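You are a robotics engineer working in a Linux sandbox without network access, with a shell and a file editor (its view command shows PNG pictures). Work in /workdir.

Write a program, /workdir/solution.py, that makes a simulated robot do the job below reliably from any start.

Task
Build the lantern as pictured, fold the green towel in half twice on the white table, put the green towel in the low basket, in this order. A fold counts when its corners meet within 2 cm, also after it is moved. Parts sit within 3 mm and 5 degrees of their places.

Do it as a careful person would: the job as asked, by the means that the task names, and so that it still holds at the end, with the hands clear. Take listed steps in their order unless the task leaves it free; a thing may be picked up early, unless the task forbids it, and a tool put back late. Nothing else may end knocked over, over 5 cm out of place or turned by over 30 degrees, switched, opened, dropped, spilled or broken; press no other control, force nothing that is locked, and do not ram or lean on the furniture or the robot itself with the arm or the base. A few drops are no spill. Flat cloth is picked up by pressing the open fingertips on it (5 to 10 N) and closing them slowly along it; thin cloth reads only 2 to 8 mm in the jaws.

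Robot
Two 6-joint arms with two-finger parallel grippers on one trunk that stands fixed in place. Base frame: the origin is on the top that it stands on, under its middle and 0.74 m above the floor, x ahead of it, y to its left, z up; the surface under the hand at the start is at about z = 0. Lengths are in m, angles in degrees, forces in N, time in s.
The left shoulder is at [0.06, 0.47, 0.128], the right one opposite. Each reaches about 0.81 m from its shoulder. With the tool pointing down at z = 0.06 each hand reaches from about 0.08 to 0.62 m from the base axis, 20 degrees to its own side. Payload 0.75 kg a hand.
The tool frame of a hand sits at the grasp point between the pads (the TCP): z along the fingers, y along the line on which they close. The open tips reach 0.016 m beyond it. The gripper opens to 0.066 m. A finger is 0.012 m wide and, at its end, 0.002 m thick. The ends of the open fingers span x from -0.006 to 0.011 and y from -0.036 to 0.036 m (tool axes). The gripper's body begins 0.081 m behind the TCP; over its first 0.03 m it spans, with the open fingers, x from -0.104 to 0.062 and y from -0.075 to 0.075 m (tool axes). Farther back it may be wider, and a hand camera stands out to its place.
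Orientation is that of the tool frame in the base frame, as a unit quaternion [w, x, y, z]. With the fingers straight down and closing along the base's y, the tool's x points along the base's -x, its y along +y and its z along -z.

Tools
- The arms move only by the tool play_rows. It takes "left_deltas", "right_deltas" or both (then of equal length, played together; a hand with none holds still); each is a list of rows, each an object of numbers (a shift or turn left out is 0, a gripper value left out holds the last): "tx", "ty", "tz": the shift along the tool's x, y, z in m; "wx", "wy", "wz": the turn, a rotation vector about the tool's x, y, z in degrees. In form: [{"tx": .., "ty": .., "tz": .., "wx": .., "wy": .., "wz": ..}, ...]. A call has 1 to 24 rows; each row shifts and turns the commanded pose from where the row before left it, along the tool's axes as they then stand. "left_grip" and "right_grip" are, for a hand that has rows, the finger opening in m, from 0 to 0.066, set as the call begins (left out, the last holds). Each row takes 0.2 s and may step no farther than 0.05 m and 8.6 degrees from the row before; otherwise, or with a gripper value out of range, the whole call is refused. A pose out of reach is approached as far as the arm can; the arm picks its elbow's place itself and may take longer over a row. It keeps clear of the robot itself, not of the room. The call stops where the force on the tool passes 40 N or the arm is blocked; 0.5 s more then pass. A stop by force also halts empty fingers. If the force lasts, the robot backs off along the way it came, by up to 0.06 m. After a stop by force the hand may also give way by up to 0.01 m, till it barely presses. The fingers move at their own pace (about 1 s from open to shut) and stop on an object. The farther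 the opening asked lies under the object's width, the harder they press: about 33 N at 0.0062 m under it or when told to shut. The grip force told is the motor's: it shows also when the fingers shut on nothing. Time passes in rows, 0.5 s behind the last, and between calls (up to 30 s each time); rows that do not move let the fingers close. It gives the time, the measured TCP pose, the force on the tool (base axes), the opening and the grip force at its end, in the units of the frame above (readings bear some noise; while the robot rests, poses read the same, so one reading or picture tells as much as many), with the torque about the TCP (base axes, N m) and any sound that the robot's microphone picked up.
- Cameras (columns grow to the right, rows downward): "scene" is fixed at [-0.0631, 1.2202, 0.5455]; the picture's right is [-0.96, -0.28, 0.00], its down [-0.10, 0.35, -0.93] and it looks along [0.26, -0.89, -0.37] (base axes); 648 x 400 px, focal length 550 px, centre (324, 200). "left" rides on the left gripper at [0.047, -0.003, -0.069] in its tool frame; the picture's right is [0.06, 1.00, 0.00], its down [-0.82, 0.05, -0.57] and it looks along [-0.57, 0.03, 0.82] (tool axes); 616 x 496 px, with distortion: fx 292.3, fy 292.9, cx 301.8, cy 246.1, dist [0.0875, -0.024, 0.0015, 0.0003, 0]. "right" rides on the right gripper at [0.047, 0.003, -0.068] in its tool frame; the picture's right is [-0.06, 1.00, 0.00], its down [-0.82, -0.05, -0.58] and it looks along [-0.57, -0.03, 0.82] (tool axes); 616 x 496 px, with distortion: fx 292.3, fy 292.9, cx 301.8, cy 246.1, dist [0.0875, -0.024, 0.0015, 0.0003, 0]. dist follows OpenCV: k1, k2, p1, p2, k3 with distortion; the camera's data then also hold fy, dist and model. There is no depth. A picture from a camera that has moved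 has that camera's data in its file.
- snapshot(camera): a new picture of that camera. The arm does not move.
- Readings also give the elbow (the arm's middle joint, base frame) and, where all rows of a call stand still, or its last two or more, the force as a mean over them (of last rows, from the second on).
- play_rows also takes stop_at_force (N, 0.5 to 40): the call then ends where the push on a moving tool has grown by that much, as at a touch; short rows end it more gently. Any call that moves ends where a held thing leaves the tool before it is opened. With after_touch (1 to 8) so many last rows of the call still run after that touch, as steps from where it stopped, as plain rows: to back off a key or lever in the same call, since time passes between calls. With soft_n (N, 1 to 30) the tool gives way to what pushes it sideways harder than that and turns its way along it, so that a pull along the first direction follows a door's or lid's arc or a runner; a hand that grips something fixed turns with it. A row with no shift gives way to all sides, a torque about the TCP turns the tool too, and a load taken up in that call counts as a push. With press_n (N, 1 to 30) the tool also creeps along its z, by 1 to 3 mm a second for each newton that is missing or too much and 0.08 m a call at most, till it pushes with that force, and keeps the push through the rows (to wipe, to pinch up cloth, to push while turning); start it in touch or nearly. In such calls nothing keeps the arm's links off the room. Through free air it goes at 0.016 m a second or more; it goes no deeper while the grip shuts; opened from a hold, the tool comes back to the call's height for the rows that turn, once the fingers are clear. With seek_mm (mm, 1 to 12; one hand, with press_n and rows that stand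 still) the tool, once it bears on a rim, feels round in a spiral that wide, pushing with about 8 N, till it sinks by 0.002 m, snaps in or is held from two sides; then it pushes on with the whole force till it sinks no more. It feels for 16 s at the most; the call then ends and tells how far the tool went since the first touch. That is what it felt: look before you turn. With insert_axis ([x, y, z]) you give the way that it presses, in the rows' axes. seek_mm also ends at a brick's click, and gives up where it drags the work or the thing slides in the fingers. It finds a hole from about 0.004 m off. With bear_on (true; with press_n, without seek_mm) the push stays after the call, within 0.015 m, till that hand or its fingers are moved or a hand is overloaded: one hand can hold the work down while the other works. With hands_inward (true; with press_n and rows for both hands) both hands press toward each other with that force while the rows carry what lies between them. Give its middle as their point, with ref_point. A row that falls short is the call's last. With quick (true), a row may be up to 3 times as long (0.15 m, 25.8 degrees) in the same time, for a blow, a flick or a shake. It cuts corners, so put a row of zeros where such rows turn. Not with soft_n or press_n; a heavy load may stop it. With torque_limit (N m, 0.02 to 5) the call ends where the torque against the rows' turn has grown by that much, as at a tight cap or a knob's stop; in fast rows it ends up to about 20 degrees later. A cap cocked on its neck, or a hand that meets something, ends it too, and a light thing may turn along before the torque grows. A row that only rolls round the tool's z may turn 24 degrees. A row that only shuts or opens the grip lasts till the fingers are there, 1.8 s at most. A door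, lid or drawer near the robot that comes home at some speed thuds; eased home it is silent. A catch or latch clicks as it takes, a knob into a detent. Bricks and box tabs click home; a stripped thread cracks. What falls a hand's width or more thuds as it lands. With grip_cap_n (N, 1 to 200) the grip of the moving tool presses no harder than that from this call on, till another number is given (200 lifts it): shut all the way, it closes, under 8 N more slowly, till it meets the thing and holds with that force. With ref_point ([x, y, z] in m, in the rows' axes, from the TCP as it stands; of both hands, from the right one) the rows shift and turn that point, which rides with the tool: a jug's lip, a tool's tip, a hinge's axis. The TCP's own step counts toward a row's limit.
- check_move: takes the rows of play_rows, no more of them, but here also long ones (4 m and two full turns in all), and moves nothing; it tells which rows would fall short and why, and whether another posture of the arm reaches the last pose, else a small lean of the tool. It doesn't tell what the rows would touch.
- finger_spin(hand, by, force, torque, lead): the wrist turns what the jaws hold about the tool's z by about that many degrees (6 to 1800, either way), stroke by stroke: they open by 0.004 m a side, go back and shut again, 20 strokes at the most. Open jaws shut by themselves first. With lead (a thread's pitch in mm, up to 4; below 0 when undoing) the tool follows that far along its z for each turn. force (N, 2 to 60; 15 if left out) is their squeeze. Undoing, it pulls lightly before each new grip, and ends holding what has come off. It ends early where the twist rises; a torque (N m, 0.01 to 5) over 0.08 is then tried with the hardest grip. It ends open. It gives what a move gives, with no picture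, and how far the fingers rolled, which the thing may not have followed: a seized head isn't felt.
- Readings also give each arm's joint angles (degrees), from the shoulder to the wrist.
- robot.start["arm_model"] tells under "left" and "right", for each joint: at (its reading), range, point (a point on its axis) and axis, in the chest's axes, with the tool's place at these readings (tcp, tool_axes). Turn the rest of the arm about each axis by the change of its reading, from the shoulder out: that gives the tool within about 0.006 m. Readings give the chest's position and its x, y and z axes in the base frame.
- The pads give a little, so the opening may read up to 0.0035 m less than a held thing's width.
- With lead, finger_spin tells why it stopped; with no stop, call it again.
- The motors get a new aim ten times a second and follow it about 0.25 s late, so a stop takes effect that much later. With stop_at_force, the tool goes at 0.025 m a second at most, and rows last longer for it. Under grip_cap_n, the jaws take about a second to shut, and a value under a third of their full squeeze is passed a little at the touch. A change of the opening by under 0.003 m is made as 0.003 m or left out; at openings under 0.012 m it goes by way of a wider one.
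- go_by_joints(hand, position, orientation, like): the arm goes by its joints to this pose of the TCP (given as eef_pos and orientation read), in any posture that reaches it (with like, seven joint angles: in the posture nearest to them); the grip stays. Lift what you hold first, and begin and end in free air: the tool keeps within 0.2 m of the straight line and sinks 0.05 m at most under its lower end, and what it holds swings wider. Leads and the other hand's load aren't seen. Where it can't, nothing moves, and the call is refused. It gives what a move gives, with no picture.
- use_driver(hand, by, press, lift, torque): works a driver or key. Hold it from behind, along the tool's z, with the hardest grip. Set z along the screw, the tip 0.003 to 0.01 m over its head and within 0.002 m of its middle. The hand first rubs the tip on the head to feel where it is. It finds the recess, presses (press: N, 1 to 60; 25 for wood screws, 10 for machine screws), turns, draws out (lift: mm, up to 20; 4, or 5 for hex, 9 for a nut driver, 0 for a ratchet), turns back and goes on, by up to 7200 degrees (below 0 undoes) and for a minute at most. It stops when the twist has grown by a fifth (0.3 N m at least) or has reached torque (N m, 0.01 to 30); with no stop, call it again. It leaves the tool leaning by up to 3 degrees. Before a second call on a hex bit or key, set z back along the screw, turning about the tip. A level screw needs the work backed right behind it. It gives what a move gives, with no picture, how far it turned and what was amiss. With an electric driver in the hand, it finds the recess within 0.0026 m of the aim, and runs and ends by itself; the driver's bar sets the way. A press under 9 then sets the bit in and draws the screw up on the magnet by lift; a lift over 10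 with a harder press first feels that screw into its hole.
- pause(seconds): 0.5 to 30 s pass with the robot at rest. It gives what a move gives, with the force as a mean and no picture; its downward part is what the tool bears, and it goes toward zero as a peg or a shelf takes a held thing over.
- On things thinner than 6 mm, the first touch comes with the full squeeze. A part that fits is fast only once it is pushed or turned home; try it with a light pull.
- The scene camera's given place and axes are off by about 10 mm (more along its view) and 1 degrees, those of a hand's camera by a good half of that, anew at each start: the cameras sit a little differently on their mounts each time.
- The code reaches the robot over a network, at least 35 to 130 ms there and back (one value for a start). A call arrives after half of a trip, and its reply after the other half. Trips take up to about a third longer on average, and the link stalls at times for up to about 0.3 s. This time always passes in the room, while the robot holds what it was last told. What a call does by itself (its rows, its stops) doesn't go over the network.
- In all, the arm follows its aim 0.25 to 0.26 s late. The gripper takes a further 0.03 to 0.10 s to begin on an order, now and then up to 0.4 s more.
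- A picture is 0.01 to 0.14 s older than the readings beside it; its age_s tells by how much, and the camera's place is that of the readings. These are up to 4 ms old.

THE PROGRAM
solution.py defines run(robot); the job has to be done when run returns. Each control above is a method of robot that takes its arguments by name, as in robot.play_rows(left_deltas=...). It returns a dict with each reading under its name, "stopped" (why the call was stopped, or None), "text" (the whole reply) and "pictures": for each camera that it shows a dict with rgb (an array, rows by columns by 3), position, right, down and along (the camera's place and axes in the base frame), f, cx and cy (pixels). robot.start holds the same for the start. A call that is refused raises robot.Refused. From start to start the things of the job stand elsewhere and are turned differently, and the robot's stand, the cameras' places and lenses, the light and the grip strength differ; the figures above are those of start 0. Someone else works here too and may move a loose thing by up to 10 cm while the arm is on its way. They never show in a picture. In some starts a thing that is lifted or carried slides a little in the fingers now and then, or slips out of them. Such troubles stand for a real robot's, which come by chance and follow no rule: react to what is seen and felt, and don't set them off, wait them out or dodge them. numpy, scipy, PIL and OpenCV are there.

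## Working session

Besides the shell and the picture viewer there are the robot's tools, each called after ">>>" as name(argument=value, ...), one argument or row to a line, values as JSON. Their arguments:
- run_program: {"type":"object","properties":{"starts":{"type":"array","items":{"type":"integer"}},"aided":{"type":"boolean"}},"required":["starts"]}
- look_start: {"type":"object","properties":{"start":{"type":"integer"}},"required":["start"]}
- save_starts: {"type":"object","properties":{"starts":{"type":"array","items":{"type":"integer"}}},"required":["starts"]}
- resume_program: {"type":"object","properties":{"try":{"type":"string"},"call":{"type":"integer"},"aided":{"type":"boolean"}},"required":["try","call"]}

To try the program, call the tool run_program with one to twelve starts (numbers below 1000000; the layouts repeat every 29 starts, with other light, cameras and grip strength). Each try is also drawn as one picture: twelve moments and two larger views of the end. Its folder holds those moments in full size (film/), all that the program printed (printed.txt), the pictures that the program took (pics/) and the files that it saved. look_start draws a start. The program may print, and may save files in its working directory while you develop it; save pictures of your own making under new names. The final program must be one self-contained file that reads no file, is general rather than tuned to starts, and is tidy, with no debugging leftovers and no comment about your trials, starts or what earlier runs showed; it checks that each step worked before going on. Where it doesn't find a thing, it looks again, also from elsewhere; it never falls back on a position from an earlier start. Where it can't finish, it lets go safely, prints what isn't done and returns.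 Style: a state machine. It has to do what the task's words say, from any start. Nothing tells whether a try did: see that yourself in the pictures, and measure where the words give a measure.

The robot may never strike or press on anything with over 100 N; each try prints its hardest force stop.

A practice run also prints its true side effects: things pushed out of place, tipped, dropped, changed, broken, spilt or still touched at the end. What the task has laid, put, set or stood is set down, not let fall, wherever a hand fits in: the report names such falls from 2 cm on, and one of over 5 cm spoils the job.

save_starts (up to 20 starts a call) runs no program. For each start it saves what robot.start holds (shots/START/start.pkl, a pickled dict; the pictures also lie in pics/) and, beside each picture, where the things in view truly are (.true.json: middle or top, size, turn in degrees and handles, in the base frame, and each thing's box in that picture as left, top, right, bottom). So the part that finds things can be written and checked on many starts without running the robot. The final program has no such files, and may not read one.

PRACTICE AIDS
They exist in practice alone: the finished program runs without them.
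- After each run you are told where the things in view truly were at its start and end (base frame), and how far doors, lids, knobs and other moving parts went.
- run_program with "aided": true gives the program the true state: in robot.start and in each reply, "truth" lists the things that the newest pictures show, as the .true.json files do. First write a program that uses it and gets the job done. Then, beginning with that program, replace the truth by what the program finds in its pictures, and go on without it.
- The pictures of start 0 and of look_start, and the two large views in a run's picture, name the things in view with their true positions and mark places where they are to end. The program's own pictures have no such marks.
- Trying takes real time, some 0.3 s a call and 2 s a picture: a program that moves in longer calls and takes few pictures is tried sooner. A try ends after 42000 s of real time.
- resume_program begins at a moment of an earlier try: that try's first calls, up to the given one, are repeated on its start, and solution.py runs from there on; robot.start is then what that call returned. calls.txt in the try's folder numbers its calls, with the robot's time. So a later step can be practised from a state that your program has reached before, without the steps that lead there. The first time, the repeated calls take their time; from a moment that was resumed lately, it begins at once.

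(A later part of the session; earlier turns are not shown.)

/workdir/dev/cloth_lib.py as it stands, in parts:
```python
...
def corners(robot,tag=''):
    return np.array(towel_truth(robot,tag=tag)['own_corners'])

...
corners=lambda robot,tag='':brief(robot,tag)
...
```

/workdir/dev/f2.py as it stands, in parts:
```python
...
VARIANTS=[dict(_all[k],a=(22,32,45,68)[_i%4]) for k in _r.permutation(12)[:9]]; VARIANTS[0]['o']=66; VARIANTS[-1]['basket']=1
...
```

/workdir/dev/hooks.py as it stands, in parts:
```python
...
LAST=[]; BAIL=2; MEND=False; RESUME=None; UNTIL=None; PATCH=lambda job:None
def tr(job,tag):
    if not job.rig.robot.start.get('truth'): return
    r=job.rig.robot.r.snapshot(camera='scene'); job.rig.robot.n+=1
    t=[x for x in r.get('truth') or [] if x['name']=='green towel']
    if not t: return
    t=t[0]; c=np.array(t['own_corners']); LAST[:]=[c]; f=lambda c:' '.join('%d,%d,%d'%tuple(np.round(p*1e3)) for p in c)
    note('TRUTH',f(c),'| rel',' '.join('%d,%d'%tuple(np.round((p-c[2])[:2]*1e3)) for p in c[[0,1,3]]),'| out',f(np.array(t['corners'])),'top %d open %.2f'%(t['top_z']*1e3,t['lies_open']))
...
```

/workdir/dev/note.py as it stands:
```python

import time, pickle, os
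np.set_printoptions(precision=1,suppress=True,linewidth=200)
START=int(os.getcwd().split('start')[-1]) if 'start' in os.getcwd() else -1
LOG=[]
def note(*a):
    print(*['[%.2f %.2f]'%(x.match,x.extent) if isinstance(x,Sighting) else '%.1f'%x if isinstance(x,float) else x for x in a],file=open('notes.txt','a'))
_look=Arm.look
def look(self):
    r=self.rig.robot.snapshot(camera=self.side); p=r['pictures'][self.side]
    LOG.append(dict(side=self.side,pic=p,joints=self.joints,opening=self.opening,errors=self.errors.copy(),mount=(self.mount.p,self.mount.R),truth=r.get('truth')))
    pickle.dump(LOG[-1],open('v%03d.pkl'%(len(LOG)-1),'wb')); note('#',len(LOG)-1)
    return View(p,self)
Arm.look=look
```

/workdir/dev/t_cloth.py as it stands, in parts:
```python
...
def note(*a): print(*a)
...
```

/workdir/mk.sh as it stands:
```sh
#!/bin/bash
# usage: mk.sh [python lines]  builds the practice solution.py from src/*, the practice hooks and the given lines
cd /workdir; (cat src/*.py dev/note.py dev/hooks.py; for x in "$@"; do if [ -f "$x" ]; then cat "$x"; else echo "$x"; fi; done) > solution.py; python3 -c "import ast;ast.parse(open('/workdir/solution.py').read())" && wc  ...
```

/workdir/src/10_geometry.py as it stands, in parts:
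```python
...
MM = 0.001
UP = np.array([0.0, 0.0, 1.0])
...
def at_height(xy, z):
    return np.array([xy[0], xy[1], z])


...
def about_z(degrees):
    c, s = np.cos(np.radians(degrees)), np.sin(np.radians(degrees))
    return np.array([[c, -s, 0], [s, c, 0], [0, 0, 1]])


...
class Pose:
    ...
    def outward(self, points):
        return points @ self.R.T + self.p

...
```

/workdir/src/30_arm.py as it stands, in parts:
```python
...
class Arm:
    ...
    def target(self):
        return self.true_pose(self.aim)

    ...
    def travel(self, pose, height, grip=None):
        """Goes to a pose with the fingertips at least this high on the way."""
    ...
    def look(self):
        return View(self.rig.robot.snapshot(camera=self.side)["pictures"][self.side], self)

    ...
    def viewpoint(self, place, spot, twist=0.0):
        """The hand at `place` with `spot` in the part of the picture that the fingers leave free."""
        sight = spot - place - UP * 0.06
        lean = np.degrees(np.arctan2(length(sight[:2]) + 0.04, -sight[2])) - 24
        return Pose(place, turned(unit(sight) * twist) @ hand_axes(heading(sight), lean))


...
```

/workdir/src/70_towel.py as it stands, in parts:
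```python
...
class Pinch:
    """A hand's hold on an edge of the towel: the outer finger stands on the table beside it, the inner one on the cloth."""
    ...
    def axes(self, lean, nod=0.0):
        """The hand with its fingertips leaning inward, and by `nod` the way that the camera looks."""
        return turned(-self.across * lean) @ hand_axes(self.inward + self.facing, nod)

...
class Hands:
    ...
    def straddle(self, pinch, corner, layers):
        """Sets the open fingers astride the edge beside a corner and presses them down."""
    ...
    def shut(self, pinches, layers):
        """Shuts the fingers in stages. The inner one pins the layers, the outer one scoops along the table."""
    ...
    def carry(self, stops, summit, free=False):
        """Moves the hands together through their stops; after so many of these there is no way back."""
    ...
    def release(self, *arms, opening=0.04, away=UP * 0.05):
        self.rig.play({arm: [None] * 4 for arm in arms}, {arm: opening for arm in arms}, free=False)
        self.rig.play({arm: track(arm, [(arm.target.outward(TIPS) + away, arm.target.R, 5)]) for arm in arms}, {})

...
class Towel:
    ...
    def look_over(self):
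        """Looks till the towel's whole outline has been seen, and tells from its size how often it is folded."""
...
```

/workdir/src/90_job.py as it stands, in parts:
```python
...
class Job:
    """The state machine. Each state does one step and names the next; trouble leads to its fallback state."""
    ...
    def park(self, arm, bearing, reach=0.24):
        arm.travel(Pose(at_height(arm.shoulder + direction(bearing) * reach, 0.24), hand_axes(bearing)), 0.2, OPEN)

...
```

>>> run_program(
  starts=[185,186,187,188,189,190,191,192,193,194,195,196],
  aided=true,
)

```text
start 185: the program ran to its end; ended at 854 s after 511 calls; force stops 2, the hardest at 64 N; side effects: none; picture: runs/093_start185/film.png
truly, at the start (base frame, m): lantern foot middle [0.186, 0.151, 0.015], turned 120.0 degrees; lantern cup middle [0.523, 0.125, 0.007], turned -84.0 degrees; lantern tealight middle [0.304, 0.174, 0.009], turned 174.0 degrees; lantern glass middle [0.411, 0.269, 0.035], turned -107.0 degrees; lantern band middle [0.347, 0.455, 0.008], turned 5.0 degrees; lantern crown middle [0.53, 0.238, 0.013], turned -146.0 degrees; green towel middle [0.371, -0.112, 0.004], its own corners [[0.238, -0.346, 0.003], [0.378, -0.221, 0.008], [0.489, 0.13, 0.003], [0.402, -0.053, 0.008]], 81% lying open; white table top [0.35, -0.1, 0.0], turned -90.0 degrees; low basket top [0.377, -0.463, 0.004], turned -90.0 degrees; leaflet middle [0.661, -0.131, 0.133], turned -91.0 degrees; low basket middle [0.377, -0.463, 0.034], turned -90.0 degrees; laundry powder box middle [0.7, 0.25, 0.118], turned -90.0 degrees
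truly, at the end (base frame, m): lantern foot middle [0.244, 0.387, 0.015], turned 165.0 degrees; lantern glass middle [0.245, 0.387, 0.059], turned -104.0 degrees; lantern band middle [0.245, 0.386, 0.032], turned -16.0 degrees; lantern crown middle [0.246, 0.388, 0.1], turned -126.0 degrees; green towel middle [0.262, -0.178, 0.014], its own corners [[0.233, -0.306, 0.003], [0.232, -0.31, 0.008], [0.222, -0.3, 0.016], [0.21, -0.284, 0.02]], 27% lying open; white table top [0.35, -0.1, 0.0], turned -90.0 degrees; low basket top [0.378, -0.465, 0.004], turned -89.0 degrees; low basket middle [0.378, -0.465, 0.034], turned -89.0 degrees; parts bin middle [0.395, -0.66, 0.063], turned -90.0 degrees; lid middle [0.7, -0.45, 0.249], turned -90.0 degrees; parts bin middle [0.65, 0.46, 0.063], turned -90.0 degrees; fabric softener middle [0.7, -0.45, 0.132], turned -90.0 degrees
truly, parts that move: washing machine start button slides from 0 (shut) to 2 (open) mm: -0 at the start, -0 to -0 on the way, -0 at the end
fit_part: stopped in row 2 (left hand): the force on the tool passed its limit at 41 N (the readings are from after the stop)
Done.

start 186: the program ran to its end; ended at 816 s after 492 calls; force stops 1, the hardest at 60 N; side effects: none; picture: runs/093_start186/film.png
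truly, at the start (base frame, m): lantern foot middle [0.16, 0.131, 0.015], turned -118.0 degrees; lantern cup middle [0.277, 0.189, 0.007], turned 27.0 degrees; lantern tealight middle [0.507, 0.17, 0.009], turned -15.0 degrees; lantern glass middle [0.342, 0.339, 0.035], turned 134.0 degrees; lantern band middle [0.543, 0.304, 0.008], turned -126.0 degrees; lantern crown middle [0.166, 0.352, 0.013], turned 25.0 degrees; green towel middle [0.328, -0.108, 0.004], its own corners [[0.206, -0.348, 0.003], [0.341, -0.217, 0.008], [0.435, 0.139, 0.003], [0.357, -0.047, 0.008]], 81% lying open; white table top [0.35, -0.1, 0.0], turned -90.0 degrees; low basket top [0.364, -0.455, 0.004], turned -88.0 degrees; leaflet middle [0.644, -0.091, 0.133], turned -88.0 degrees; low basket middle [0.364, -0.455, 0.034], turned -88.0 degrees; laundry powder box middle [0.7, 0.25, 0.118], turned -90.0 degrees
truly, at the end (base frame, m): lantern foot middle [0.412, 0.437, 0.015], turned -51.0 degrees; lantern glass middle [0.412, 0.438, 0.059], turned 152.0 degrees; lantern band middle [0.412, 0.439, 0.032], turned -25.0 degrees; lantern crown middle [0.412, 0.438, 0.1], turned 66.0 degrees; green towel middle [0.259, -0.103, 0.013], its own corners [[0.219, -0.23, 0.003], [0.215, -0.236, 0.008], [0.205, -0.217, 0.016], [0.192, -0.197, 0.019]], 27% lying open; white table top [0.35, -0.1, 0.0], turned -90.0 degrees; low basket top [0.364, -0.455, 0.004], turned -88.0 degrees; low basket middle [0.364, -0.455, 0.034], turned -88.0 degrees; parts bin middle [0.395, -0.66, 0.063], turned -90.0 degrees; lid middle [0.7, -0.45, 0.249], turned -90.0 degrees; parts bin middle [0.65, 0.46, 0.063], turned -90.0 degrees; fabric softener middle [0.7, -0.45, 0.132], turned -90.0 degrees
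truly, parts that move: washing machine start button slides from 0 (shut) to 2 (open) mm: -0 at the start, -0 to -0 on the way, -0 at the end
Done.

start 187: the program ran to its end; ended at 754 s after 450 calls; force stops 0; side effects: none; picture: runs/093_start187/film.png
truly, at the start (base frame, m): lantern foot middle [0.314, 0.181, 0.015], turned -98.0 degrees; lantern cup middle [0.3, 0.396, 0.007], turned 127.0 degrees; lantern tealight middle [0.38, 0.299, 0.009], turned 3.0 degrees; lantern glass middle [0.47, 0.228, 0.035], turned -88.0 degrees; lantern band middle [0.474, 0.323, 0.008], turned -30.0 degrees; lantern crown middle [0.202, 0.253, 0.013], turned -41.0 degrees; green towel middle [0.387, -0.113, 0.004], its own corners [[0.254, -0.347, 0.003], [0.395, -0.222, 0.008], [0.505, 0.129, 0.003], [0.418, -0.054, 0.008]], 81% lying open; white table top [0.35, -0.1, 0.0], turned -90.0 degrees; low basket top [0.399, -0.453, 0.004], turned -90.0 degrees; leaflet middle [0.648, -0.105, 0.133], turned -93.0 degrees; laundry powder box middle [0.7, 0.25, 0.118], turned -90.0 degrees; low basket middle [0.399, -0.453, 0.034], turned -90.0 degrees; parts bin middle [0.65, 0.46, 0.063], turned -90.0 degrees
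truly, at the end (base frame, m): lantern foot middle [0.406, 0.427, 0.015], turned -57.0 degrees; lantern glass middle [0.407, 0.426, 0.059], turned -61.0 degrees; lantern band middle [0.406, 0.426, 0.032], turned -32.0 degrees; lantern crown middle [0.406, 0.426, 0.1], turned 9.0 degrees; green towel middle [0.269, -0.055, 0.015], its own corners [[0.155, 0.028, 0.016], [0.212, -0.167, 0.003], [0.208, -0.185, 0.003], [0.208, -0.181, 0.012]], 29% lying open; white table top [0.35, -0.1, 0.0], turned -90.0 degrees; low basket top [0.399, -0.453, 0.004], turned -90.0 degrees; low basket middle [0.399, -0.453, 0.034], turned -90.0 degrees; parts bin middle [0.395, -0.66, 0.063], turned -90.0 degrees; lid middle [0.7, -0.45, 0.249], turned -90.0 degrees; parts bin middle [0.65, 0.46, 0.063], turned -90.0 degrees; fabric softener middle [0.7, -0.45, 0.132], turned -90.0 degrees
truly, parts that move: washing machine start button slides from 0 (shut) to 2 (open) mm: -0 at the start, -0 to -0 on the way, -0 at the end; washing machine power button slides from 0 (shut) to 2 (open) mm: -0 at the start, -0 to -0 on the way, -0 at the end
pick_part: the fingers have missed the band
pick_part: the fingers have missed the band
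pick_part: the fingers have missed the band
pick_part: the fingers have missed the band
pick_part: the fingers have missed the band
Done.

start 188: the program ran to its end; ended at 731 s after 417 calls; force stops 0; side effects: none; picture: runs/093_start188/film.png
truly, at the start (base frame, m): lantern foot middle [0.416, 0.208, 0.015], turned -89.0 degrees; lantern cup middle [0.208, 0.188, 0.007], turned -88.0 degrees; lantern tealight middle [0.214, 0.04, 0.009], turned 145.0 degrees; lantern glass middle [0.154, 0.304, 0.035], turned 5.0 degrees; lantern band middle [0.316, 0.342, 0.008], turned 150.0 degrees; lantern crown middle [0.524, 0.315, 0.013], turned 101.0 degrees; green towel middle [0.388, -0.112, 0.004], its own corners [[0.251, -0.344, 0.003], [0.394, -0.221, 0.008], [0.51, 0.128, 0.003], [0.42, -0.054, 0.008]], 81% lying open; white table top [0.35, -0.1, 0.0], turned -90.0 degrees; low basket top [0.405, -0.469, 0.004], turned -91.0 degrees; leaflet middle [0.654, -0.117, 0.133], turned -86.0 degrees; laundry powder box middle [0.7, 0.25, 0.118], turned -90.0 degrees; low basket middle [0.405, -0.469, 0.034], turned -91.0 degrees
truly, at the end (base frame, m): lantern foot middle [0.395, 0.438, 0.015], turned -58.0 degrees; lantern glass middle [0.395, 0.438, 0.059], turned 61.0 degrees; lantern band middle [0.396, 0.437, 0.032], turned -165.0 degrees; lantern crown middle [0.396, 0.438, 0.1], turned 103.0 degrees; green towel middle [0.275, -0.075, 0.018], its own corners [[0.192, -0.117, 0.003], [0.211, -0.17, 0.003], [0.21, -0.191, 0.005], [0.199, -0.173, 0.013]], 25% lying open; white table top [0.35, -0.1, 0.0], turned -90.0 degrees; low basket top [0.405, -0.469, 0.004], turned -91.0 degrees; low basket middle [0.405, -0.469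, 0.034], turned -91.0 degrees; parts bin middle [0.395, -0.66, 0.063], turned -90.0 degrees; lid middle [0.7, -0.45, 0.249], turned -90.0 degrees; parts bin middle [0.65, 0.46, 0.063], turned -90.0 degrees; fabric softener middle [0.7, -0.45, 0.132], turned -90.0 degrees; laundry powder box middle [0.7, 0.25, 0.118], turned -90.0 degrees
truly, parts that move: washing machine start button slides from 0 (shut) to 2 (open) mm: -0 at the start, -0 to -0 on the way, -0 at the end
open_flap: the fingers have missed the towel
Done.

start 189: the program ran to its end; ended at 971 s after 576 calls; force stops 0; side effects: none; picture: runs/093_start189/film.png
truly, at the start (base frame, m): lantern foot middle [0.107, 0.12, 0.015], turned 91.0 degrees; lantern cup middle [0.212, 0.229, 0.007], turned 178.0 degrees; lantern tealight middle [0.297, 0.203, 0.009], turned 147.0 degrees; lantern glass middle [0.401, 0.209, 0.035], turned 47.0 degrees; lantern band middle [0.451, 0.375, 0.008], turned 132.0 degrees; lantern crown middle [0.33, 0.401, 0.013], turned 67.0 degrees; green towel middle [0.371, -0.112, 0.004], its own corners [[0.237, -0.346, 0.003], [0.378, -0.221, 0.008], [0.489, 0.13, 0.003], [0.402, -0.053, 0.008]], 81% lying open; white table top [0.35, -0.1, 0.0], turned -90.0 degrees; low basket top [0.41, -0.461, 0.004], turned -89.0 degrees; leaflet middle [0.629, -0.094, 0.133], turned -90.0 degrees; laundry powder box middle [0.7, 0.25, 0.118], turned -90.0 degrees
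truly, at the end (base frame, m): lantern foot middle [0.411, 0.48, 0.015], turned 84.0 degrees; green towel middle [0.259, -0.069, 0.015], its own corners [[0.217, -0.198, 0.003], [0.221, -0.203, 0.005], [0.221, -0.176, 0.025], [0.202, -0.156, 0.026]], 27% lying open; white table top [0.35, -0.1, 0.0], turned -90.0 degrees; low basket top [0.41, -0.461, 0.004], turned -89.0 degrees; low basket middle [0.41, -0.461, 0.034], turned -89.0 degrees; parts bin middle [0.395, -0.66, 0.063], turned -90.0 degrees; lid middle [0.7, -0.45, 0.249], turned -90.0 degrees; parts bin middle [0.65, 0.46, 0.063], turned -90.0 degrees; fabric softener middle [0.7, -0.45, 0.132], turned -90.0 degrees
truly, parts that move: washing machine start button slides from 0 (shut) to 2 (open) mm: -0 at the start, -0 to -0 on the way, -0 at the end
fit_part: stopped in row 7 (left hand): the held thing left the tool
fit_part: stopped in row 2 (left hand): the held thing left the tool
check_part: the band does not sit in its place
pick_part: the band has been moved
Done.

start 190: the program ran to its end; ended at 876 s after 530 calls; force stops 0; side effects: none; picture: runs/093_start190/film.png
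truly, at the start (base frame, m): lantern foot middle [0.123, 0.089, 0.015], turned 93.0 degrees; lantern cup middle [0.277, 0.417, 0.007], turned -162.0 degrees; lantern tealight middle [0.242, 0.202, 0.009], turned -162.0 degrees; lantern glass middle [0.5, 0.201, 0.035], turned -82.0 degrees; lantern band middle [0.317, 0.298, 0.008], turned 112.0 degrees; lantern crown middle [0.159, 0.291, 0.013], turned -77.0 degrees; green towel middle [0.371, -0.112, 0.004], its own corners [[0.237, -0.346, 0.003], [0.378, -0.221, 0.008], [0.489, 0.13, 0.003], [0.402, -0.053, 0.008]], 81% lying open; white table top [0.35, -0.1, 0.0], turned -90.0 degrees; low basket top [0.363, -0.461, 0.004], turned -87.0 degrees; leaflet middle [0.627, -0.117, 0.133], turned -91.0 degrees; low basket middle [0.363, -0.461, 0.034], turned -87.0 degrees; laundry powder box middle [0.7, 0.25, 0.118], turned -90.0 degrees
truly, at the end (base frame, m): lantern foot middle [0.39, 0.417, 0.015], turned 164.0 degrees; lantern glass middle [0.391, 0.418, 0.059], turned -60.0 degrees; lantern band middle [0.391, 0.418, 0.032], turned 145.0 degrees; lantern crown middle [0.391, 0.418, 0.1], turned -25.0 degrees; green towel middle [0.261, -0.04, 0.021], its own corners [[0.309, -0.06, 0.003], [0.25, -0.178, 0.003], [0.248, -0.173, 0.026], [0.234, -0.161, 0.025]], 23% lying open; white table top [0.35, -0.1, 0.0], turned -90.0 degrees; low basket top [0.363, -0.461, 0.004], turned -87.0 degrees; low basket middle [0.363, -0.461, 0.034], turned -87.0 degrees; parts bin middle [0.395, -0.66, 0.063], turned -90.0 degrees; lid middle [0.7, -0.45, 0.249], turned -90.0 degrees; parts bin middle [0.65, 0.46, 0.063], turned -90.0 degrees; fabric softener middle [0.7, -0.45, 0.132], turned -90.0 degrees
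truly, parts that move: washing machine start button slides from 0 (shut) to 2 (open) mm: -0 at the start, -0 to -0 on the way, -0 at the end
pick_part: the fingers have missed the band
pick_part: stopped in row 5 (left hand): the held thing left the tool
Done.

start 191: the program ran to its end; ended at 642 s after 395 calls; force stops 0; side effects: none; picture: runs/093_start191/film.png
truly, at the start (base frame, m): lantern foot middle [0.127, 0.131, 0.015], turned -65.0 degrees; lantern cup middle [0.387, 0.302, 0.007], turned -59.0 degrees; lantern tealight middle [0.173, 0.39, 0.009], turned 112.0 degrees; lantern glass middle [0.5, 0.312, 0.035], turned -112.0 degrees; lantern band middle [0.266, 0.301, 0.008], turned 157.0 degrees; lantern crown middle [0.335, 0.166, 0.013], turned 155.0 degrees; green towel middle [0.381, -0.114, 0.004], its own corners [[0.229, -0.336, 0.003], [0.38, -0.224, 0.008], [0.519, 0.117, 0.003], [0.418, -0.058, 0.008]], 81% lying open; white table top [0.35, -0.1, 0.0], turned -90.0 degrees; leaflet middle [0.643, -0.122, 0.133], turned -83.0 degrees; laundry powder box middle [0.7, 0.25, 0.118], turned -90.0 degrees; low basket middle [0.369, -0.461, 0.034], turned -90.0 degrees
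truly, at the end (base frame, m): lantern foot middle [0.327, 0.409, 0.015], turned 2.0 degrees; lantern cup middle [0.326, 0.409, 0.031], turned -44.0 degrees; lantern tealight middle [0.326, 0.409, 0.037], turned 134.0 degrees; lantern glass middle [0.553, 0.282, 0.031], turned -120.0 degrees; lantern band middle [0.266, 0.301, 0.008], turned 157.0 degrees; lantern crown middle [0.335, 0.166, 0.013], turned 155.0 degrees; green towel middle [0.381, -0.114, 0.004], its own corners [[0.229, -0.336, 0.003], [0.38, -0.224, 0.008], [0.519, 0.117, 0.003], [0.418, -0.058, 0.008]], 81% lying open; white table top [0.35, -0.1, 0.0], turned -90.0 degrees; low basket top [0.369, -0.461, 0.004], turned -90.0 degrees; low basket middle [0.369, -0.461, 0.034], turned -90.0 degrees; parts bin middle [0.395, -0.66, 0.063], turned -90.0 degrees
truly, parts that move: washing machine start button slides from 0 (shut) to 2 (open) mm: -0 at the start, -0 to -0 on the way, -0 at the end
fit_part: stopped in row 5 (left hand): the held thing left the tool
check_part: the glass does not sit in its place
pick_part: the glass is not in sight
pick_part: the glass is not in sight
pick_part: the glass is not in sight
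pick_part: the glass is not in sight
pick_part: the glass is not in sight

start 192: the program ran to its end; ended at 751 s after 447 calls; force stops 0; side effects: none; picture: runs/093_start192/film.png
truly, at the start (base frame, m): lantern foot middle [0.22, 0.243, 0.015], turned 10.0 degrees; lantern cup middle [0.56, 0.276, 0.007], turned 143.0 degrees; lantern tealight middle [0.473, 0.512, 0.009], turned -40.0 degrees; lantern glass middle [0.501, 0.367, 0.035], turned 1.0 degrees; lantern band middle [0.318, 0.545, 0.008], turned 138.0 degrees; lantern crown middle [0.392, 0.353, 0.013], turned -160.0 degrees; green towel middle [0.371, -0.012, 0.004], its own corners [[0.237, -0.246, 0.003], [0.378, -0.121, 0.008], [0.489, 0.23, 0.003], [0.402, 0.047, 0.008]], 81% lying open; white table top [0.35, 0.0, 0.0], turned -90.0 degrees; low basket top [0.39, -0.364, 0.004], turned -91.0 degrees; parts bin middle [0.395, -0.56, 0.063], turned -90.0 degrees; low basket middle [0.39, -0.364, 0.034], turned -91.0 degrees; parts bin middle [0.65, -0.56, 0.063], turned -90.0 degrees; lid middle [0.7, -0.35, 0.249], turned -90.0 degrees; fabric softener middle [0.7, -0.35, 0.132], turned -90.0 degrees
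truly, at the end (base frame, m): lantern foot middle [0.395, 0.461, 0.015], turned 55.0 degrees; lantern glass middle [0.394, 0.461, 0.059], turned 11.0 degrees; lantern band middle [0.395, 0.461, 0.032], turned -172.0 degrees; lantern crown middle [0.394, 0.461, 0.1], turned -122.0 degrees; green towel middle [0.276, -0.062, 0.02], its own corners [[0.199, -0.062, 0.007], [0.296, -0.165, 0.003], [0.228, -0.188, 0.003], [0.207, -0.175, 0.013]], 26% lying open; low basket top [0.39, -0.364, 0.004], turned -91.0 degrees; low basket middle [0.39, -0.364, 0.034], turned -91.0 degrees; parts bin middle [0.395, -0.56, 0.063], turned -90.0 degrees; lid middle [0.7, -0.35, 0.249], turned -90.0 degrees; fabric softener middle [0.7, -0.35, 0.132], turned -90.0 degrees; laundry powder box middle [0.7, 0.35, 0.118], turned -90.0 degrees
place_foot: stopped in row 1 (left hand): the held thing left the tool
place_foot: the foot has been moved
pick_part: the fingers have missed the band
pick_part: the fingers have missed the band
pick_part: the fingers have missed the band
pick_part: the fingers have missed the band
pick_part: stopped in row 4 (left hand): the held thing left the tool
Done.

start 193: the program ran to its end; ended at 961 s after 582 calls; force stops 2, the hardest at 53 N; side effects: none; picture: runs/093_start193/film.png
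truly, at the start (base frame, m): lantern foot middle [0.106, 0.314, 0.015], turned 138.0 degrees; lantern cup middle [0.279, 0.53, 0.007], turned 154.0 degrees; lantern tealight middle [0.551, 0.475, 0.009], turned -55.0 degrees; lantern glass middle [0.467, 0.395, 0.035], turned 24.0 degrees; lantern band middle [0.285, 0.616, 0.008], turned -81.0 degrees; lantern crown middle [0.273, 0.359, 0.013], turned 15.0 degrees; green towel middle [0.384, 0.084, 0.004], its own corners [[0.235, -0.141, 0.003], [0.385, -0.026, 0.008], [0.519, 0.317, 0.003], [0.42, 0.14, 0.008]], 81% lying open; white table top [0.35, 0.1, 0.0], turned -90.0 degrees; low basket top [0.371, -0.259, 0.004], turned -92.0 degrees; parts bin middle [0.395, -0.46, 0.063], turned -90.0 degrees; low basket middle [0.371, -0.259, 0.034], turned -92.0 degrees; parts bin middle [0.65, -0.46, 0.063], turned -90.0 degrees; lid middle [0.7, -0.25, 0.249], turned -90.0 degrees; fabric softener middle [0.7, -0.25, 0.132], turned -90.0 degrees; laundry powder box middle [0.7, 0.45, 0.118], turned -90.0 degrees
truly, at the end (base frame, m): lantern foot middle [0.408, 0.6, 0.015], turned -129.0 degrees; lantern glass middle [0.407, 0.6, 0.059], turned 53.0 degrees; lantern band middle [0.407, 0.601, 0.032], turned -93.0 degrees; lantern crown middle [0.408, 0.6, 0.1], turned 63.0 degrees; green towel middle [0.267, 0.073, 0.015], its own corners [[0.254, -0.058, 0.003], [0.231, -0.065, 0.003], [0.229, -0.041, 0.018], [0.209, -0.021, 0.023]], 27% lying open; white table top [0.35, 0.1, 0.0], turned -90.0 degrees; low basket top [0.371, -0.259, 0.004], turned -92.0 degrees; parts bin middle [0.395, -0.46, 0.063], turned -90.0 degrees; low basket middle [0.371, -0.259, 0.034], turned -92.0 degrees; parts bin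 middle [0.65, -0.46, 0.063], turned -90.0 degrees; lid middle [0.7, -0.25, 0.249], turned -90.0 degrees; laundry powder box middle [0.7, 0.45, 0.118], turned -90.0 degrees
fold_once: a corner of the towel is not where it was
fold_twice: stopped in row 2 (left hand): the force on the tool passed its limit at 48 N (the readings are from after the stop)
fold_twice: stopped in row 2 (left hand): the force on the tool passed its limit at 53 N (the readings are from after the stop)
Done.

start 194: the program ran to its end; ended at 623 s after 382 calls; force stops 0; side effects: none; picture: runs/093_start194/film.png
truly, at the start (base frame, m): lantern foot middle [0.299, 0.405, 0.015], turned 133.0 degrees; lantern cup middle [0.338, 0.16, 0.007], turned 165.0 degrees; lantern tealight middle [0.367, 0.3, 0.009], turned 78.0 degrees; lantern glass middle [0.567, 0.192, 0.035], turned 173.0 degrees; lantern band middle [0.456, 0.354, 0.008], turned 94.0 degrees; lantern crown middle [0.441, 0.171, 0.013], turned -93.0 degrees; green towel middle [0.384, -0.1, 0.004], its own corners [[0.233, -0.323, 0.003], [0.384, -0.21, 0.008], [0.521, 0.131, 0.003], [0.42, -0.044, 0.008]], 82% lying open; white table top [0.35, -0.1, 0.0], turned -90.0 degrees; low basket top [0.397, -0.458, 0.004], turned -91.0 degrees; leaflet middle [0.645, -0.099, 0.133], turned -88.0 degrees; laundry powder box middle [0.7, 0.25, 0.118], turned -90.0 degrees; parts bin middle [0.65, 0.46, 0.063], turned -90.0 degrees
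truly, at the end (base frame, m): lantern foot middle [0.301, 0.405, 0.015], turned 133.0 degrees; lantern glass middle [0.3, 0.405, 0.059], turned -152.0 degrees; lantern band middle [0.3, 0.404, 0.032], turned 96.0 degrees; lantern crown middle [0.3, 0.406, 0.1], turned -71.0 degrees; green towel middle [0.263, -0.071, 0.017], its own corners [[0.199, -0.041, 0.008], [0.229, -0.195, 0.003], [0.227, -0.208, 0.007], [0.214, -0.19, 0.015]], 26% lying open; white table top [0.35, -0.1, 0.0], turned -90.0 degrees; low basket top [0.397, -0.458, 0.004], turned -91.0 degrees; low basket middle [0.397, -0.458, 0.034], turned -91.0 degrees; parts bin middle [0.395, -0.66, 0.063], turned -90.0 degrees; lid middle [0.7, -0.45, 0.249], turned -90.0 degrees; parts bin middle [0.65, 0.46, 0.063], turned -90.0 degrees; fabric softener middle [0.7, -0.45, 0.132], turned -90.0 degrees
truly, parts that move: washing machine start button slides from 0 (shut) to 2 (open) mm: -0 at the start, -0 to -0 on the way, -0 at the end
Done.

start 195: the program ran to its end; ended at 685 s after 420 calls; force stops 0; side effects: none; picture: runs/093_start195/film.png
truly, at the start (base frame, m): lantern foot middle [0.119, 0.318, 0.015], turned 5.0 degrees; lantern cup middle [0.241, 0.079, 0.007], turned 42.0 degrees; lantern tealight middle [0.21, 0.384, 0.009], turned 93.0 degrees; lantern glass middle [0.519, 0.24, 0.035], turned -7.0 degrees; lantern band middle [0.409, 0.28, 0.008], turned 72.0 degrees; lantern crown middle [0.259, 0.266, 0.013], turned -70.0 degrees; green towel middle [0.375, -0.123, 0.004], its own corners [[0.245, -0.359, 0.003], [0.384, -0.232, 0.008], [0.49, 0.121, 0.003], [0.406, -0.063, 0.008]], 81% lying open; white table top [0.35, -0.1, 0.0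], turned -90.0 degrees; low basket top [0.399, -0.456, 0.004], turned -87.0 degrees; laundry powder box middle [0.7, 0.25, 0.118], turned -90.0 degrees; leaflet middle [0.628, -0.101, 0.133], turned -91.0 degrees; parts bin middle [0.65, 0.46, 0.063], turned -90.0 degrees
truly, at the end (base frame, m): lantern foot middle [0.321, 0.404, 0.015], turned 59.0 degrees; lantern glass middle [0.321, 0.404, 0.059], turned 4.0 degrees; lantern band middle [0.321, 0.404, 0.032], turned 83.0 degrees; lantern crown middle [0.321, 0.405, 0.1], turned -39.0 degrees; green towel middle [0.262, -0.063, 0.014], its own corners [[0.145, -0.094, 0.003], [0.23, -0.199, 0.003], [0.222, -0.186, 0.008], [0.212, -0.17, 0.013]], 28% lying open; white table top [0.35, -0.1, 0.0], turned -90.0 degrees; low basket top [0.399, -0.456, 0.004], turned -87.0 degrees; low basket middle [0.399, -0.456, 0.034], turned -87.0 degrees; parts bin middle [0.395, -0.66, 0.063], turned -90.0 degrees; lid middle [0.7, -0.45, 0.249], turned -90.0 degrees; parts bin middle [0.65, 0.46, 0.063], turned -90.0 degrees; fabric softener middle [0.7, -0.45, 0.132], turned -90.0 degrees
truly, parts that move: washing machine start button slides from 0 (shut) to 2 (open) mm: -0 at the start, -0 to -0 on the way, -0 at the end
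pick_part: the fingers have missed the band
Done.

start 196: the program ran to its end; ended at 748 s after 422 calls; force stops 0; side effects: none; picture: runs/093_start196/film.png
truly, at the start (base frame, m): lantern foot middle [0.182, 0.113, 0.015], turned -69.0 degrees; lantern tealight middle [0.514, 0.193, 0.009], turned 103.0 degrees; lantern glass middle [0.338, 0.157, 0.035], turned 103.0 degrees; lantern band middle [0.395, 0.338, 0.008], turned -11.0 degrees; lantern crown middle [0.091, 0.238, 0.013], turned -74.0 degrees; green towel middle [0.356, -0.119, 0.004], its own corners [[0.215, -0.349, 0.003], [0.36, -0.228, 0.008], [0.481, 0.119, 0.003], [0.389, -0.061, 0.008]], 81% lying open; white table top [0.35, -0.1, 0.0], turned -90.0 degrees; low basket top [0.385, -0.47, 0.004], turned -90.0 degrees; leaflet middle [0.653, -0.118, 0.133], turned -86.0 degrees; laundry powder box middle [0.7, 0.25, 0.118], turned -90.0 degrees; low basket middle [0.385, -0.47, 0.034], turned -90.0 degrees
truly, at the end (base frame, m): lantern foot middle [0.316, 0.433, 0.015], turned -6.0 degrees; lantern glass middle [0.316, 0.433, 0.059], turned 144.0 degrees; lantern band middle [0.316, 0.433, 0.032], turned 5.0 degrees; lantern crown middle [0.315, 0.433, 0.1], turned 0.0 degrees; green towel middle [0.268, -0.072, 0.019], its own corners [[0.304, -0.123, 0.003], [0.289, -0.181, 0.005], [0.205, -0.183, 0.003], [0.2, -0.179, 0.007]], 25% lying open; white table top [0.35, -0.1, 0.0], turned -90.0 degrees; low basket top [0.385, -0.47, 0.004], turned -90.0 degrees; low basket middle [0.385, -0.47, 0.034], turned -90.0 degrees; parts bin middle [0.395, -0.66, 0.063], turned -90.0 degrees; lid middle [0.7, -0.45, 0.249], turned -90.0 degrees; washing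 machine start button middle [0.213, 0.745, 0.021], slid to -0.0 (shut 0.0, open 0.002); parts bin middle [0.65, 0.46, 0.063], turned -90.0 degrees; fabric softener middle [0.7, -0.45, 0.132], turned -90.0 degrees
truly, parts that move: washing machine start button slides from 0 (shut) to 2 (open) mm: -0 at the start, -0 to -0 on the way, -0 at the end; washing machine power button slides from 0 (shut) to 2 (open) mm: -0 at the start, -0 to -0 on the way, -0 at the end
pick_part: the fingers have missed the band
pick_part: stopped in row 4 (left hand): the held thing left the tool
Done.
```

```bash
cd /workdir; python3 dev/cy.py 093 | cut -c1-170; python3 dev/st.py 093 | grep -v "cyc@" | cut -c1-150 | grep -E "^start|fold_"
```

```text
185 6,5 3,2 2,-10 D 8,19 10,26 0,26 w11 z 13 20 47 48 | 9 3 21 35 | o66 r1 s0 a22 
185 14,24 13,28 2,16 D -15,-22 -21,-31 -20,-33 w13 z 12 12 40 43 | 3 9 15 19 | o54 r2 s0 a22 
185 -1,2 -8,-3 -18,-17 D -5,1 -9,-4 -8,-6 w14 z 11 17 50 49 | 3 8 16 20 | o66 r1 s0 a22 
185 -6,3 -17,-7 -26,-23 D 5,-2 5,-3 3,-2 w14 z 12 15 47 50 | 3 9 16 20 | o66 r2 s1 a22 
   185 TROUBLE stopped in row 2 (right hand): the force on the tool passed its limit at
186 3,4 4,7 1,-10 D -5,4 -8,7 -17,10 w9 z 13 18 49 51 | 3 7 17 17 | o66 r1 s0 a32 
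186 -2,8 -4,14 -16,0 D -7,-3 -11,-8 -11,-15 w9 z 19 39 50 46 | 3 7 13 17 | o66 r1 s0 a32 
186 -9,5 -15,6 -27,-15 D -2,2 1,0 -3,-1 w12 z 8 6 41 44 | 3 4 13 17 | o54 r2 s0 a32 
186 -11,7 -14,6 -30,-16 D 6,-3 4,-12 9,-12 w10 z 14 10 45 45 | 3 8 14 19 | o66 r0 s0 a32 
186 -5,4 -10,-6 -21,-28 D 3,0 -2,-9 -5,-7 w12 z 10 12 48 51 | 3 8 15 19 | o66 r1 s1 a32 
   186 TROUBLE stopped in row 3 (right hand): the force on the tool passed its limit at
187 -3,8 -6,13 0,-1 D -1,2 1,2 -5,8 w14 z 9 14 33 49 | 3 9 15 21 | o66 r0 s0 a45 
187 -4,10 -5,15 -5,7 D 61,185 58,198 58,202 w8 z 3 4 11 44 | 16 3 3 12 | o54 r2 s0 a45 
188 1,6 2,16 -2,-1 D 18,47 16,58 9,57 w13 z 4 10 24 23 | 3 3 5 13 | o66 r1 s1 a68 
189 2,4 9,10 4,-8 D -21,-9 -21,-14 -32,-12 w10 z 10 16 28 49 | 3 3 12 18 | o66 r2 s1 a22 
189 -19,-5 -12,-4 -28,-20 D 4,-5 4,-5 7,-10 w11 z 12 9 35 35 | 3 5 13 20 | o54 r2 s0 a22 
189 -15,-10 -8,-9 -21,-30 D -4,3 -2,-2 -7,-2 w11 z 14 34 41 39 | 3 3 14 19 | o66 r2 s0 a22 
189 -19,-7 -10,-11 -28,-32 D 0,-2 0,-2 0,-4 w11 z 13 34 41 35 | 3 3 14 17 | o66 r0 s0 a22 
189 -19,-9 -10,-13 -28,-36 D 2,4 -1,-3 -2,2 w9 z 25 23 31 27 | 3 3 15 21 | o54 r0 s1 a22 
189 -17,-5 -11,-16 -30,-34 D 10,5 8,2 10,2 w9 z 20 25 31 29 | 3 7 17 23 | o54 r1 s0 a22 
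189 -7,0 -3,-14 -20,-32 D 6,7 1,5 2,4 w9 z 15 23 34 33 | 3 5 23 26 | o66 r1 s1 a22 
189 -1,7 -2,-9 -18,-28 D 5,-2 6,-13 3,-14 w16 z 12 39 46 45 | 3 5 25 26 | o66 r1 s0 a22 
190 3,5 -1,8 -2,-3 D -7,2 -5,2 -15,1 w9 z 18 25 45 53 | 3 8 14 20 | o66 r0 s0 a32 
190 -4,7 -6,10 -17,-2 D 3,5 7,-2 5,-3 w15 z 7 8 32 49 | 3 6 14 22 | o54 r1 s0 a32 
190 -1,12 1,8 -12,-5 D 0,-4 -1,-6 1,-6 w11 z 9 19 34 57 | 3 7 15 23 | o66 r1 s1 a32 
190 -1,8 0,2 -11,-11 D 15,8 16,9 20,6 w9 z 15 15 40 45 | 3 3 16 24 | o54 r0 s1 a32 
190 14,16 16,11 9,-5 D 12,0 14,-2 11,-1 w13 z 24 14 40 48 | 3 3 13 22 | o66 r2 s0 a32 
190 26,16 30,9 20,-6 D 0,-7 9,-10 7,-6 w10 z 19 12 39 35 | 3 3 17 22 | o54 r2 s0 a32 
190 26,9 39,-1 27,-12 D -85,109 -100,114 -102,113 w7 z 13 6 39 37 | 3 3 26 25 | o54 r0 s0 a32 
192 -7,4 -6,9 -7,-7 D 104,99 35,117 15,120 w10 z 3 8 18 31 | 7 3 3 13 | o66 r2 s1 a68 
193 0,4 5,6 1,-6 D -16,-2 -18,-6 -24,-5 w10 z 11 17 32 50 | 3 4 13 20 | o66 r0 s1 a22 
193 -16,2 -13,0 -23,-11 D -7,-6 -6,-7 -7,-13 w14 z 10 11 28 41 | 3 3 13 18 | o54 r1 s1 a22 
193 -23,-4 -19,-7 -30,-24 D 6,9 8,3 2,2 w11 z 14 15 45 37 | 3 5 14 19 | o54 r2 s1 a22 
193 -17,5 -11,-4 -28,-22 D -2,-4 -4,-6 -4,-9 w12 z 9 12 44 32 | 3 5 16 18 | o54 r0 s0 a22 
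193 -19,1 -15,-10 -32,-31 D 5,-2 2,-5 0,-4 w12 z 14 15 44 37 | 3 4 19 18 | o54 r1 s0 a22 
193 -14,-1 -13,-15 -32,-35 D -8,-4 -5,-6 -3,-8 w12 z 14 14 38 29 | 3 3 16 17 | o54 r2 s0 a22 
193 -22,-5 -18,-21 -35,-43 D 0,7 -3,4 -7,6 w12 z 13 16 36 29 | 3 3 18 21 | o54 r0 s1 a22 
193 -22,2 -21,-17 -42,-37 D -1,5 -4,0 -3,0 w12 z 12 14 38 36 | 3 3 18 23 | o66 r2 s1 a22 
194 -7,5 -8,17 -8,1 D -1,13 -1,8 -8,9 w9 z 11 13 22 49 | 3 3 5 20 | o66 r0 s0 a32 
194 -8,18 -9,25 -16,10 D 38,136 37,142 31,139 w13 z 14 14 7 50 | 8 3 7 15 | o66 r2 s1 a32 
195 3,5 5,4 5,-10 D 14,8 11,8 5,8 w11 z 15 20 25 54 | 3 5 12 23 | o66 r2 s0 a45 
195 17,13 16,12 10,-2 D 68,92 61,80 57,78 w11 z 30 18 25 48 | 3 3 8 13 | o54 r0 s0 a45 
196 -3,5 -3,8 -4,-5 D -12,53 -96,52 -100,61 w9 z 11 18 28 32 | 3 5 3 7 | o66 r0 s0 a68 
start185 ! open(l4.3 18) open(r3.8 10) slid(10) slid(10)
   fold_once@303 F3 F11 w7.0/4.1 g-6,0 g-1,-5 | 1-0 6,-4 2-3 -1,-9 top 19  seen 7,1 9,-2  seen -1,-8 0,-7
   fold_twice@351 F8 w9.9 g2,-3 | 6,-5 3,-2 2,10 MAX 15 top 50  seen -3,20 -3,16
start186  open(l4.6 18) open(r3.6 10) slid(10)
   fold_once@257 F9 F13 w8.3/4.1 g-6,1 g1,0 | 1-0 3,-4 2-3 0,-8 top 19  seen 4,0 5,-1  seen 0,-7 3,-6
   fold_twice@306 F4 w9.3 g2,-3 | 3,-4 4,-7 1,10 MAX 17 top 50  seen -6,26 -4,15
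start187 !!!!! open(l3.7 18) open(r4.1 25) slid(10)
   fold_once@317 F11 F11 w4.1/6.7 g-2,-4 g-4,-7 | 1-0 -1,-8 2-3 -8,-8 top 23  seen 2,-1 0,-3  seen -3,-7 -2,-10
   fold_twice@365 F12 w10.6 g2,-6 | -3,-8 -6,-13 0,1 MAX 15 top 36  seen 7,23 3,15
start188  open(l0.0 l0.0 l0.0 !the fingers have missed the towe! 18) let_(18) open(l4.8 18) open(r5.1 9) slid(9)
   fold_once@310 F12 F12 w7.8/4.0 g-3,-2 g1,-1 | 1-0 0,-6 2-3 -1,-8 top 20  seen 1,1 1,-2  seen 0,-7 2,-6
   fold_twice@354 F0 w8.9 g-0,-6 | 1,-6 2,-16 -2,1 MAX 17 top 44  seen -5,26 -3,10
start189 !!!! open(l6.6 18) open(r3.8 19) slid(10)
   fold_once@290 F9 F10 w7.6/4.1 g-8,-1 g1,1 | 1-0 2,-4 2-3 0,-7 top 18  seen 2,2 4,-2  seen 3,-3 5,-4
   fold_twice@336 F-0 w9.4 g2,1 | 2,-4 9,-10 4,8 MAX 18 top 46  seen 0,24 0,13
start190 !! open(l4.6 18) open(r3.1 8) slid(8)
   fold_once@277 F5 F11 w8.4/3.9 g-8,-0 g-1,-4 | 1-0 4,-5 2-3 -2,-9 top 20  seen 3,1 6,-2  seen -2,-7 1,-6
   fold_twice@319 F-0 w9.2 g-0,-0 | 3,-5 -1,-8 -2,3 MAX 11 top 44  seen -3,19 -5,10
start191 !!!!!!! END end
start192 !!!!!!! open(l4.2 18) open(r4.2 8) slid(9)
   fold_once@340 F3 F10 w6.4/6.4 g-1,-2 g-6,-3 | 1-0 -5,-3 2-3 -1,-7 top 20  seen 0,1 0,-1  seen 1,-4 4,-4
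   fold_twice@382 F4 w9.0 g2,-6 | -7,-4 -6,-9 -7,7 MAX 16 top 46  seen -4,22 -4,16
start193  open(l4.3 18) open(r0.0 r2.4 17) slid(7)
   fold_once@246 !a corner of the towel is not whe! | 1-0 293,0 2-3 296,-3 top 7 let_(7)
   fold_once@256 F10 F12 w4.1/4.3 g-5,1 g3,-2 | 1-0 2,-6 2-3 1,-7 top 18  seen 5,0 4,-4  seen 3,-7 4,-8
   fold_twice@296 F5 !stopped in row 2 (left hand): th! | 2,-4 11,445 14,451 MAX 455 top 25 let_(18)
   fold_twice@321 F-1 !stopped in row 2 (left hand): th! | 2,-4 14,438 17,447 MAX 451 top 27 let_(18)
   fold_twice@346 F-3 w9.2 g-1,1 | 0,-4 5,-6 1,6 MAX 12 top 39  seen -1,12 -2,19
start194  open(l5.4 18) open(r2.7 11) slid(11)
   fold_once@239 F8 F10 w4.1/4.1 g-0,-4 g-0,-1 | 1-0 -5,-5 2-3 -2,-7 top 22  seen 0,-1 -2,-2  seen -1,-6 2,-7
   fold_twice@290 F5 w9.2 g-4,-8 | -7,-5 -8,-17 -8,-1 MAX 18 top 41  seen -2,24 -2,14
start195 ! open(l3.5 18) open(r5.9 27) slid(11)
   fold_once@284 F11 F6 w8.2/3.9 g-8,-1 g-5,-11 | 1-0 3,-3 2-3 -3,-7 top 21  seen 5,2 5,0  seen -4,-7 0,-6
   fold_twice@335 F12 w9.4 g0,-4 | 3,-5 5,-4 5,10 MAX 15 top 51  seen 1,21 1,16
start196 !! open(l0.0 l2.0 18) open(l4.4 18) open(r4.8 10) slid(9)
   fold_once@317 F4 F13 w4.0/4.2 g-7,1 g-1,-2 | 1-0 -2,-4 2-3 -2,-8 top 21  seen 4,0 3,-4  seen -3,-6 0,-6
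   fold_twice@360 F7 w11.2 g-1,-6 | -3,-5 -3,-8 -4,5 MAX 13 top 37  seen -2,19 -3,16
```

```bash
cd /workdir && ls dev | tr '\n' ' '; grep -il crease dev/* 2>/dev/null; grep -h "== pick_up_towel" runs/093_*/notes.txt | tr '\n' ';'; ls runs/093_start187/*.pkl | wc -l
cat > dev/cyc2.py <<'EOF'

# repeated carries by the crease end with the left hand
TH=[4.5]
def rise_angle(layers,opening): return min(CAP[0],np.degrees(np.arcsin(min(1,layers*(TH[0] if layers==4 else 3.5)*MM/opening))))
CAP=[40]
def cyc(job,o=66,a=70,l=35,z=42,D=40,th=4.5,r=0,cap=40):
    TH[0]=th; CAP[0]=cap
    T=job.towel; H=T.hands; arm=T.left
    T.look_over(); S=T.spread; H.park(T.right)
    p=Pinch(arm,S.turn-90,90,a*MM,o*MM)
    H.straddle(p,S.corners[3],4); H.shut([p],4)
    tr(job,'')
    H.carry({arm:[(at_height(arm.tips,h)+p.along*i,p.axes(le,p.nod),rows) for i,h,le,rows in ((0.025,0.065,min(cap,30),5),(0.075,0.22,12,8),(0.075,0.30,12,4))]},3,free=True)
    if EYE: T.right.travel(T.right.viewpoint(np.array([0.2,-0.3,0.15]),arm.tips-UP*0.12),0.15); T.right.look(); H.park(T.right)
    F=Pose(np.array([0.272,0.04,-0.004]),about_z(-90)); q=Pinch(arm,-90,90,0,0); c=abs(p.aside)-S.depth/2
    d=D*MM; e=-0.095
    H.carry({arm:[(F.outward(np.array([x,c*s,h])),q.axes(le),rows) for x,s,h,rows,le in (
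        (0.04+d,0.25,0.30,6,12),(0.13+d,0.25,0.235,7,12),(0.09+d,0.3,0.195,4,12),(0.01+d,0.5,0.115,6,12),(-0.06+d,0.75,max(0.055,z*MM),5,l),(-0.095+d,0.75,z*MM,3,l),(e,0.75,z*MM,1+D//10,l))]},0)
    tr(job,'')
    if r==0: H.release(arm,opening=0.05,away=UP*0.1)
    if r==1: H.release(arm,opening=0.066,away=-arm.target.R[:,2]*0.09)
    tr(job,'')
EYE=0
def cycles(job):
    tr(job,'')
    for v in VARIANTS:
        note('== cyc',str(v).replace(' ',''),'call',job.rig.robot.n,'real 0')
        try: cyc(job,**v)
        except Trouble as t: note('TROUBLE',t); break
        if np.ptp(LAST[0][:,:2],axis=0).max()>0.07: break
def _pick(job): cycles(job); job.in_basket=True; return 'finish'
Job.pick_up_towel=_pick
EOF
./mk.sh dev/cyc2.py "RESUME=('078_start130',378)" "EYE=1" "VARIANTS=[dict(a=70,r=1),dict(a=70,r=1),dict(a=40,r=1),dict(a=40,r=1),dict(a=70,r=1,l=12,z=25,cap=16)]"
```

```text
70_orderA.py 90_orderA.py all.sh base0.py cal1.py cal2.py cal3.py cal4.py cal5.py cal6.py carry.py cloth_lib.py common.py cy.py cyc.py data.py e1.py e10.py e2.py e3.py e4.py e5.py e6.py e7.py e8.py e9.py exp_band.py exp_cloth1.py exp_cloth2.py exp_cloth3.py exp_cloth4.py exp_cloth5.py exp_cloth6.py exp_cloth7.py exp_cloth8.py exp_fine.py exp_fric.py exp_l1.py exp_step.py exp_tv.py f1.py f2.py from031.py gm.py hooks.py hs.py kin0.py lib.py lt.py m.sh montage.py mosaic.py moved.py n.sh note.py old_60.py old_70.py p_band.py pp.sh r068.py relay.py sc.py show.py st.py t.sh t_basket.py t_cal.py t_cal2.py t_chart.py t_cloth.py t_col.py t_cup.py t_p2.py t_parts.py t_rims.py t_roll.py t_survey.py t_tea.py t_tea2.py t_zoom.py truth.py tw.py v.py vc.py vis0.py vv.py x.py x1.py xb.py dev/cy.py
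dev/e8.py
dev/old_60.py
== pick_up_towel call 383 real 739;== pick_up_towel call 339 real 687;== pick_up_towel call 395 real 752;== pick_up_towel call 386 real 776;== pick_up_towel call 370 real 714;== pick_up_towel call 351 real 658;== pick_up_towel call 414 real 753;== pick_up_towel call 375 real 758;== pick_up_towel call 320 real 638;== pick_up_towel call 366 real 690;== pick_up_towel call 393 real 786;147
2159 solution.py
```

>>> resume_program(
  try="078_start130",
  call=378,
  aided=true,
)

```text
start 130: the program ran to its end; ended at 922 s after 157 calls; force stops 0; side effects: none; picture: runs/094_start130/film.png
truly, at the start (base frame, m): lantern foot middle [0.416, 0.208, 0.015], turned -89.0 degrees; lantern cup middle [0.208, 0.188, 0.007], turned -88.0 degrees; lantern tealight middle [0.214, 0.041, 0.009], turned 145.0 degrees; lantern glass middle [0.154, 0.304, 0.035], turned 5.0 degrees; lantern band middle [0.316, 0.342, 0.008], turned 150.0 degrees; lantern crown middle [0.524, 0.315, 0.013], turned 101.0 degrees; green towel middle [0.388, -0.112, 0.004], its own corners [[0.251, -0.344, 0.003], [0.394, -0.221, 0.008], [0.509, 0.128, 0.003], [0.42, -0.054, 0.008]], 81% lying open; white table top [0.35, -0.1, 0.0], turned -90.0 degrees; leaflet middle [0.654, -0.117, 0.133], turned -86.0 degrees; low basket middle [0.405, -0.469, 0.034], turned -91.0 degrees; laundry powder box middle [0.7, 0.25, 0.118], turned -90.0 degrees
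truly, at the end (base frame, m): lantern foot middle [0.404, 0.434, 0.015], turned -57.0 degrees; lantern glass middle [0.404, 0.435, 0.059], turned 61.0 degrees; lantern band middle [0.405, 0.435, 0.032], turned 172.0 degrees; lantern crown middle [0.405, 0.435, 0.1], turned -137.0 degrees; green towel middle [0.272, 0.063, 0.014], its own corners [[0.183, -0.061, 0.003], [0.202, -0.061, 0.009], [0.224, -0.037, 0.016], [0.209, -0.013, 0.021]], 30% lying open; white table top [0.35, -0.1, 0.0], turned -90.0 degrees; low basket top [0.405, -0.469, 0.004], turned -91.0 degrees; low basket middle [0.405, -0.469, 0.034], turned -91.0 degrees; parts bin middle [0.395, -0.66, 0.063], turned -90.0 degrees; lid middle [0.7, -0.45, 0.249], turned -90.0 degrees; parts bin middle [0.65, 0.46, 0.063], turned -90.0 degrees; washing machine start button middle [0.213, 0.745, 0.021], slid to -0.0 (shut 0.0, open 0.002); fabric softener middle [0.7, -0.45, 0.132], turned -90.0 degrees
truly, parts that move: washing machine start button slides from 0 (shut) to 2 (open) mm: -0 at the start, -0 to -0 on the way, -0 at the end
Done.
```

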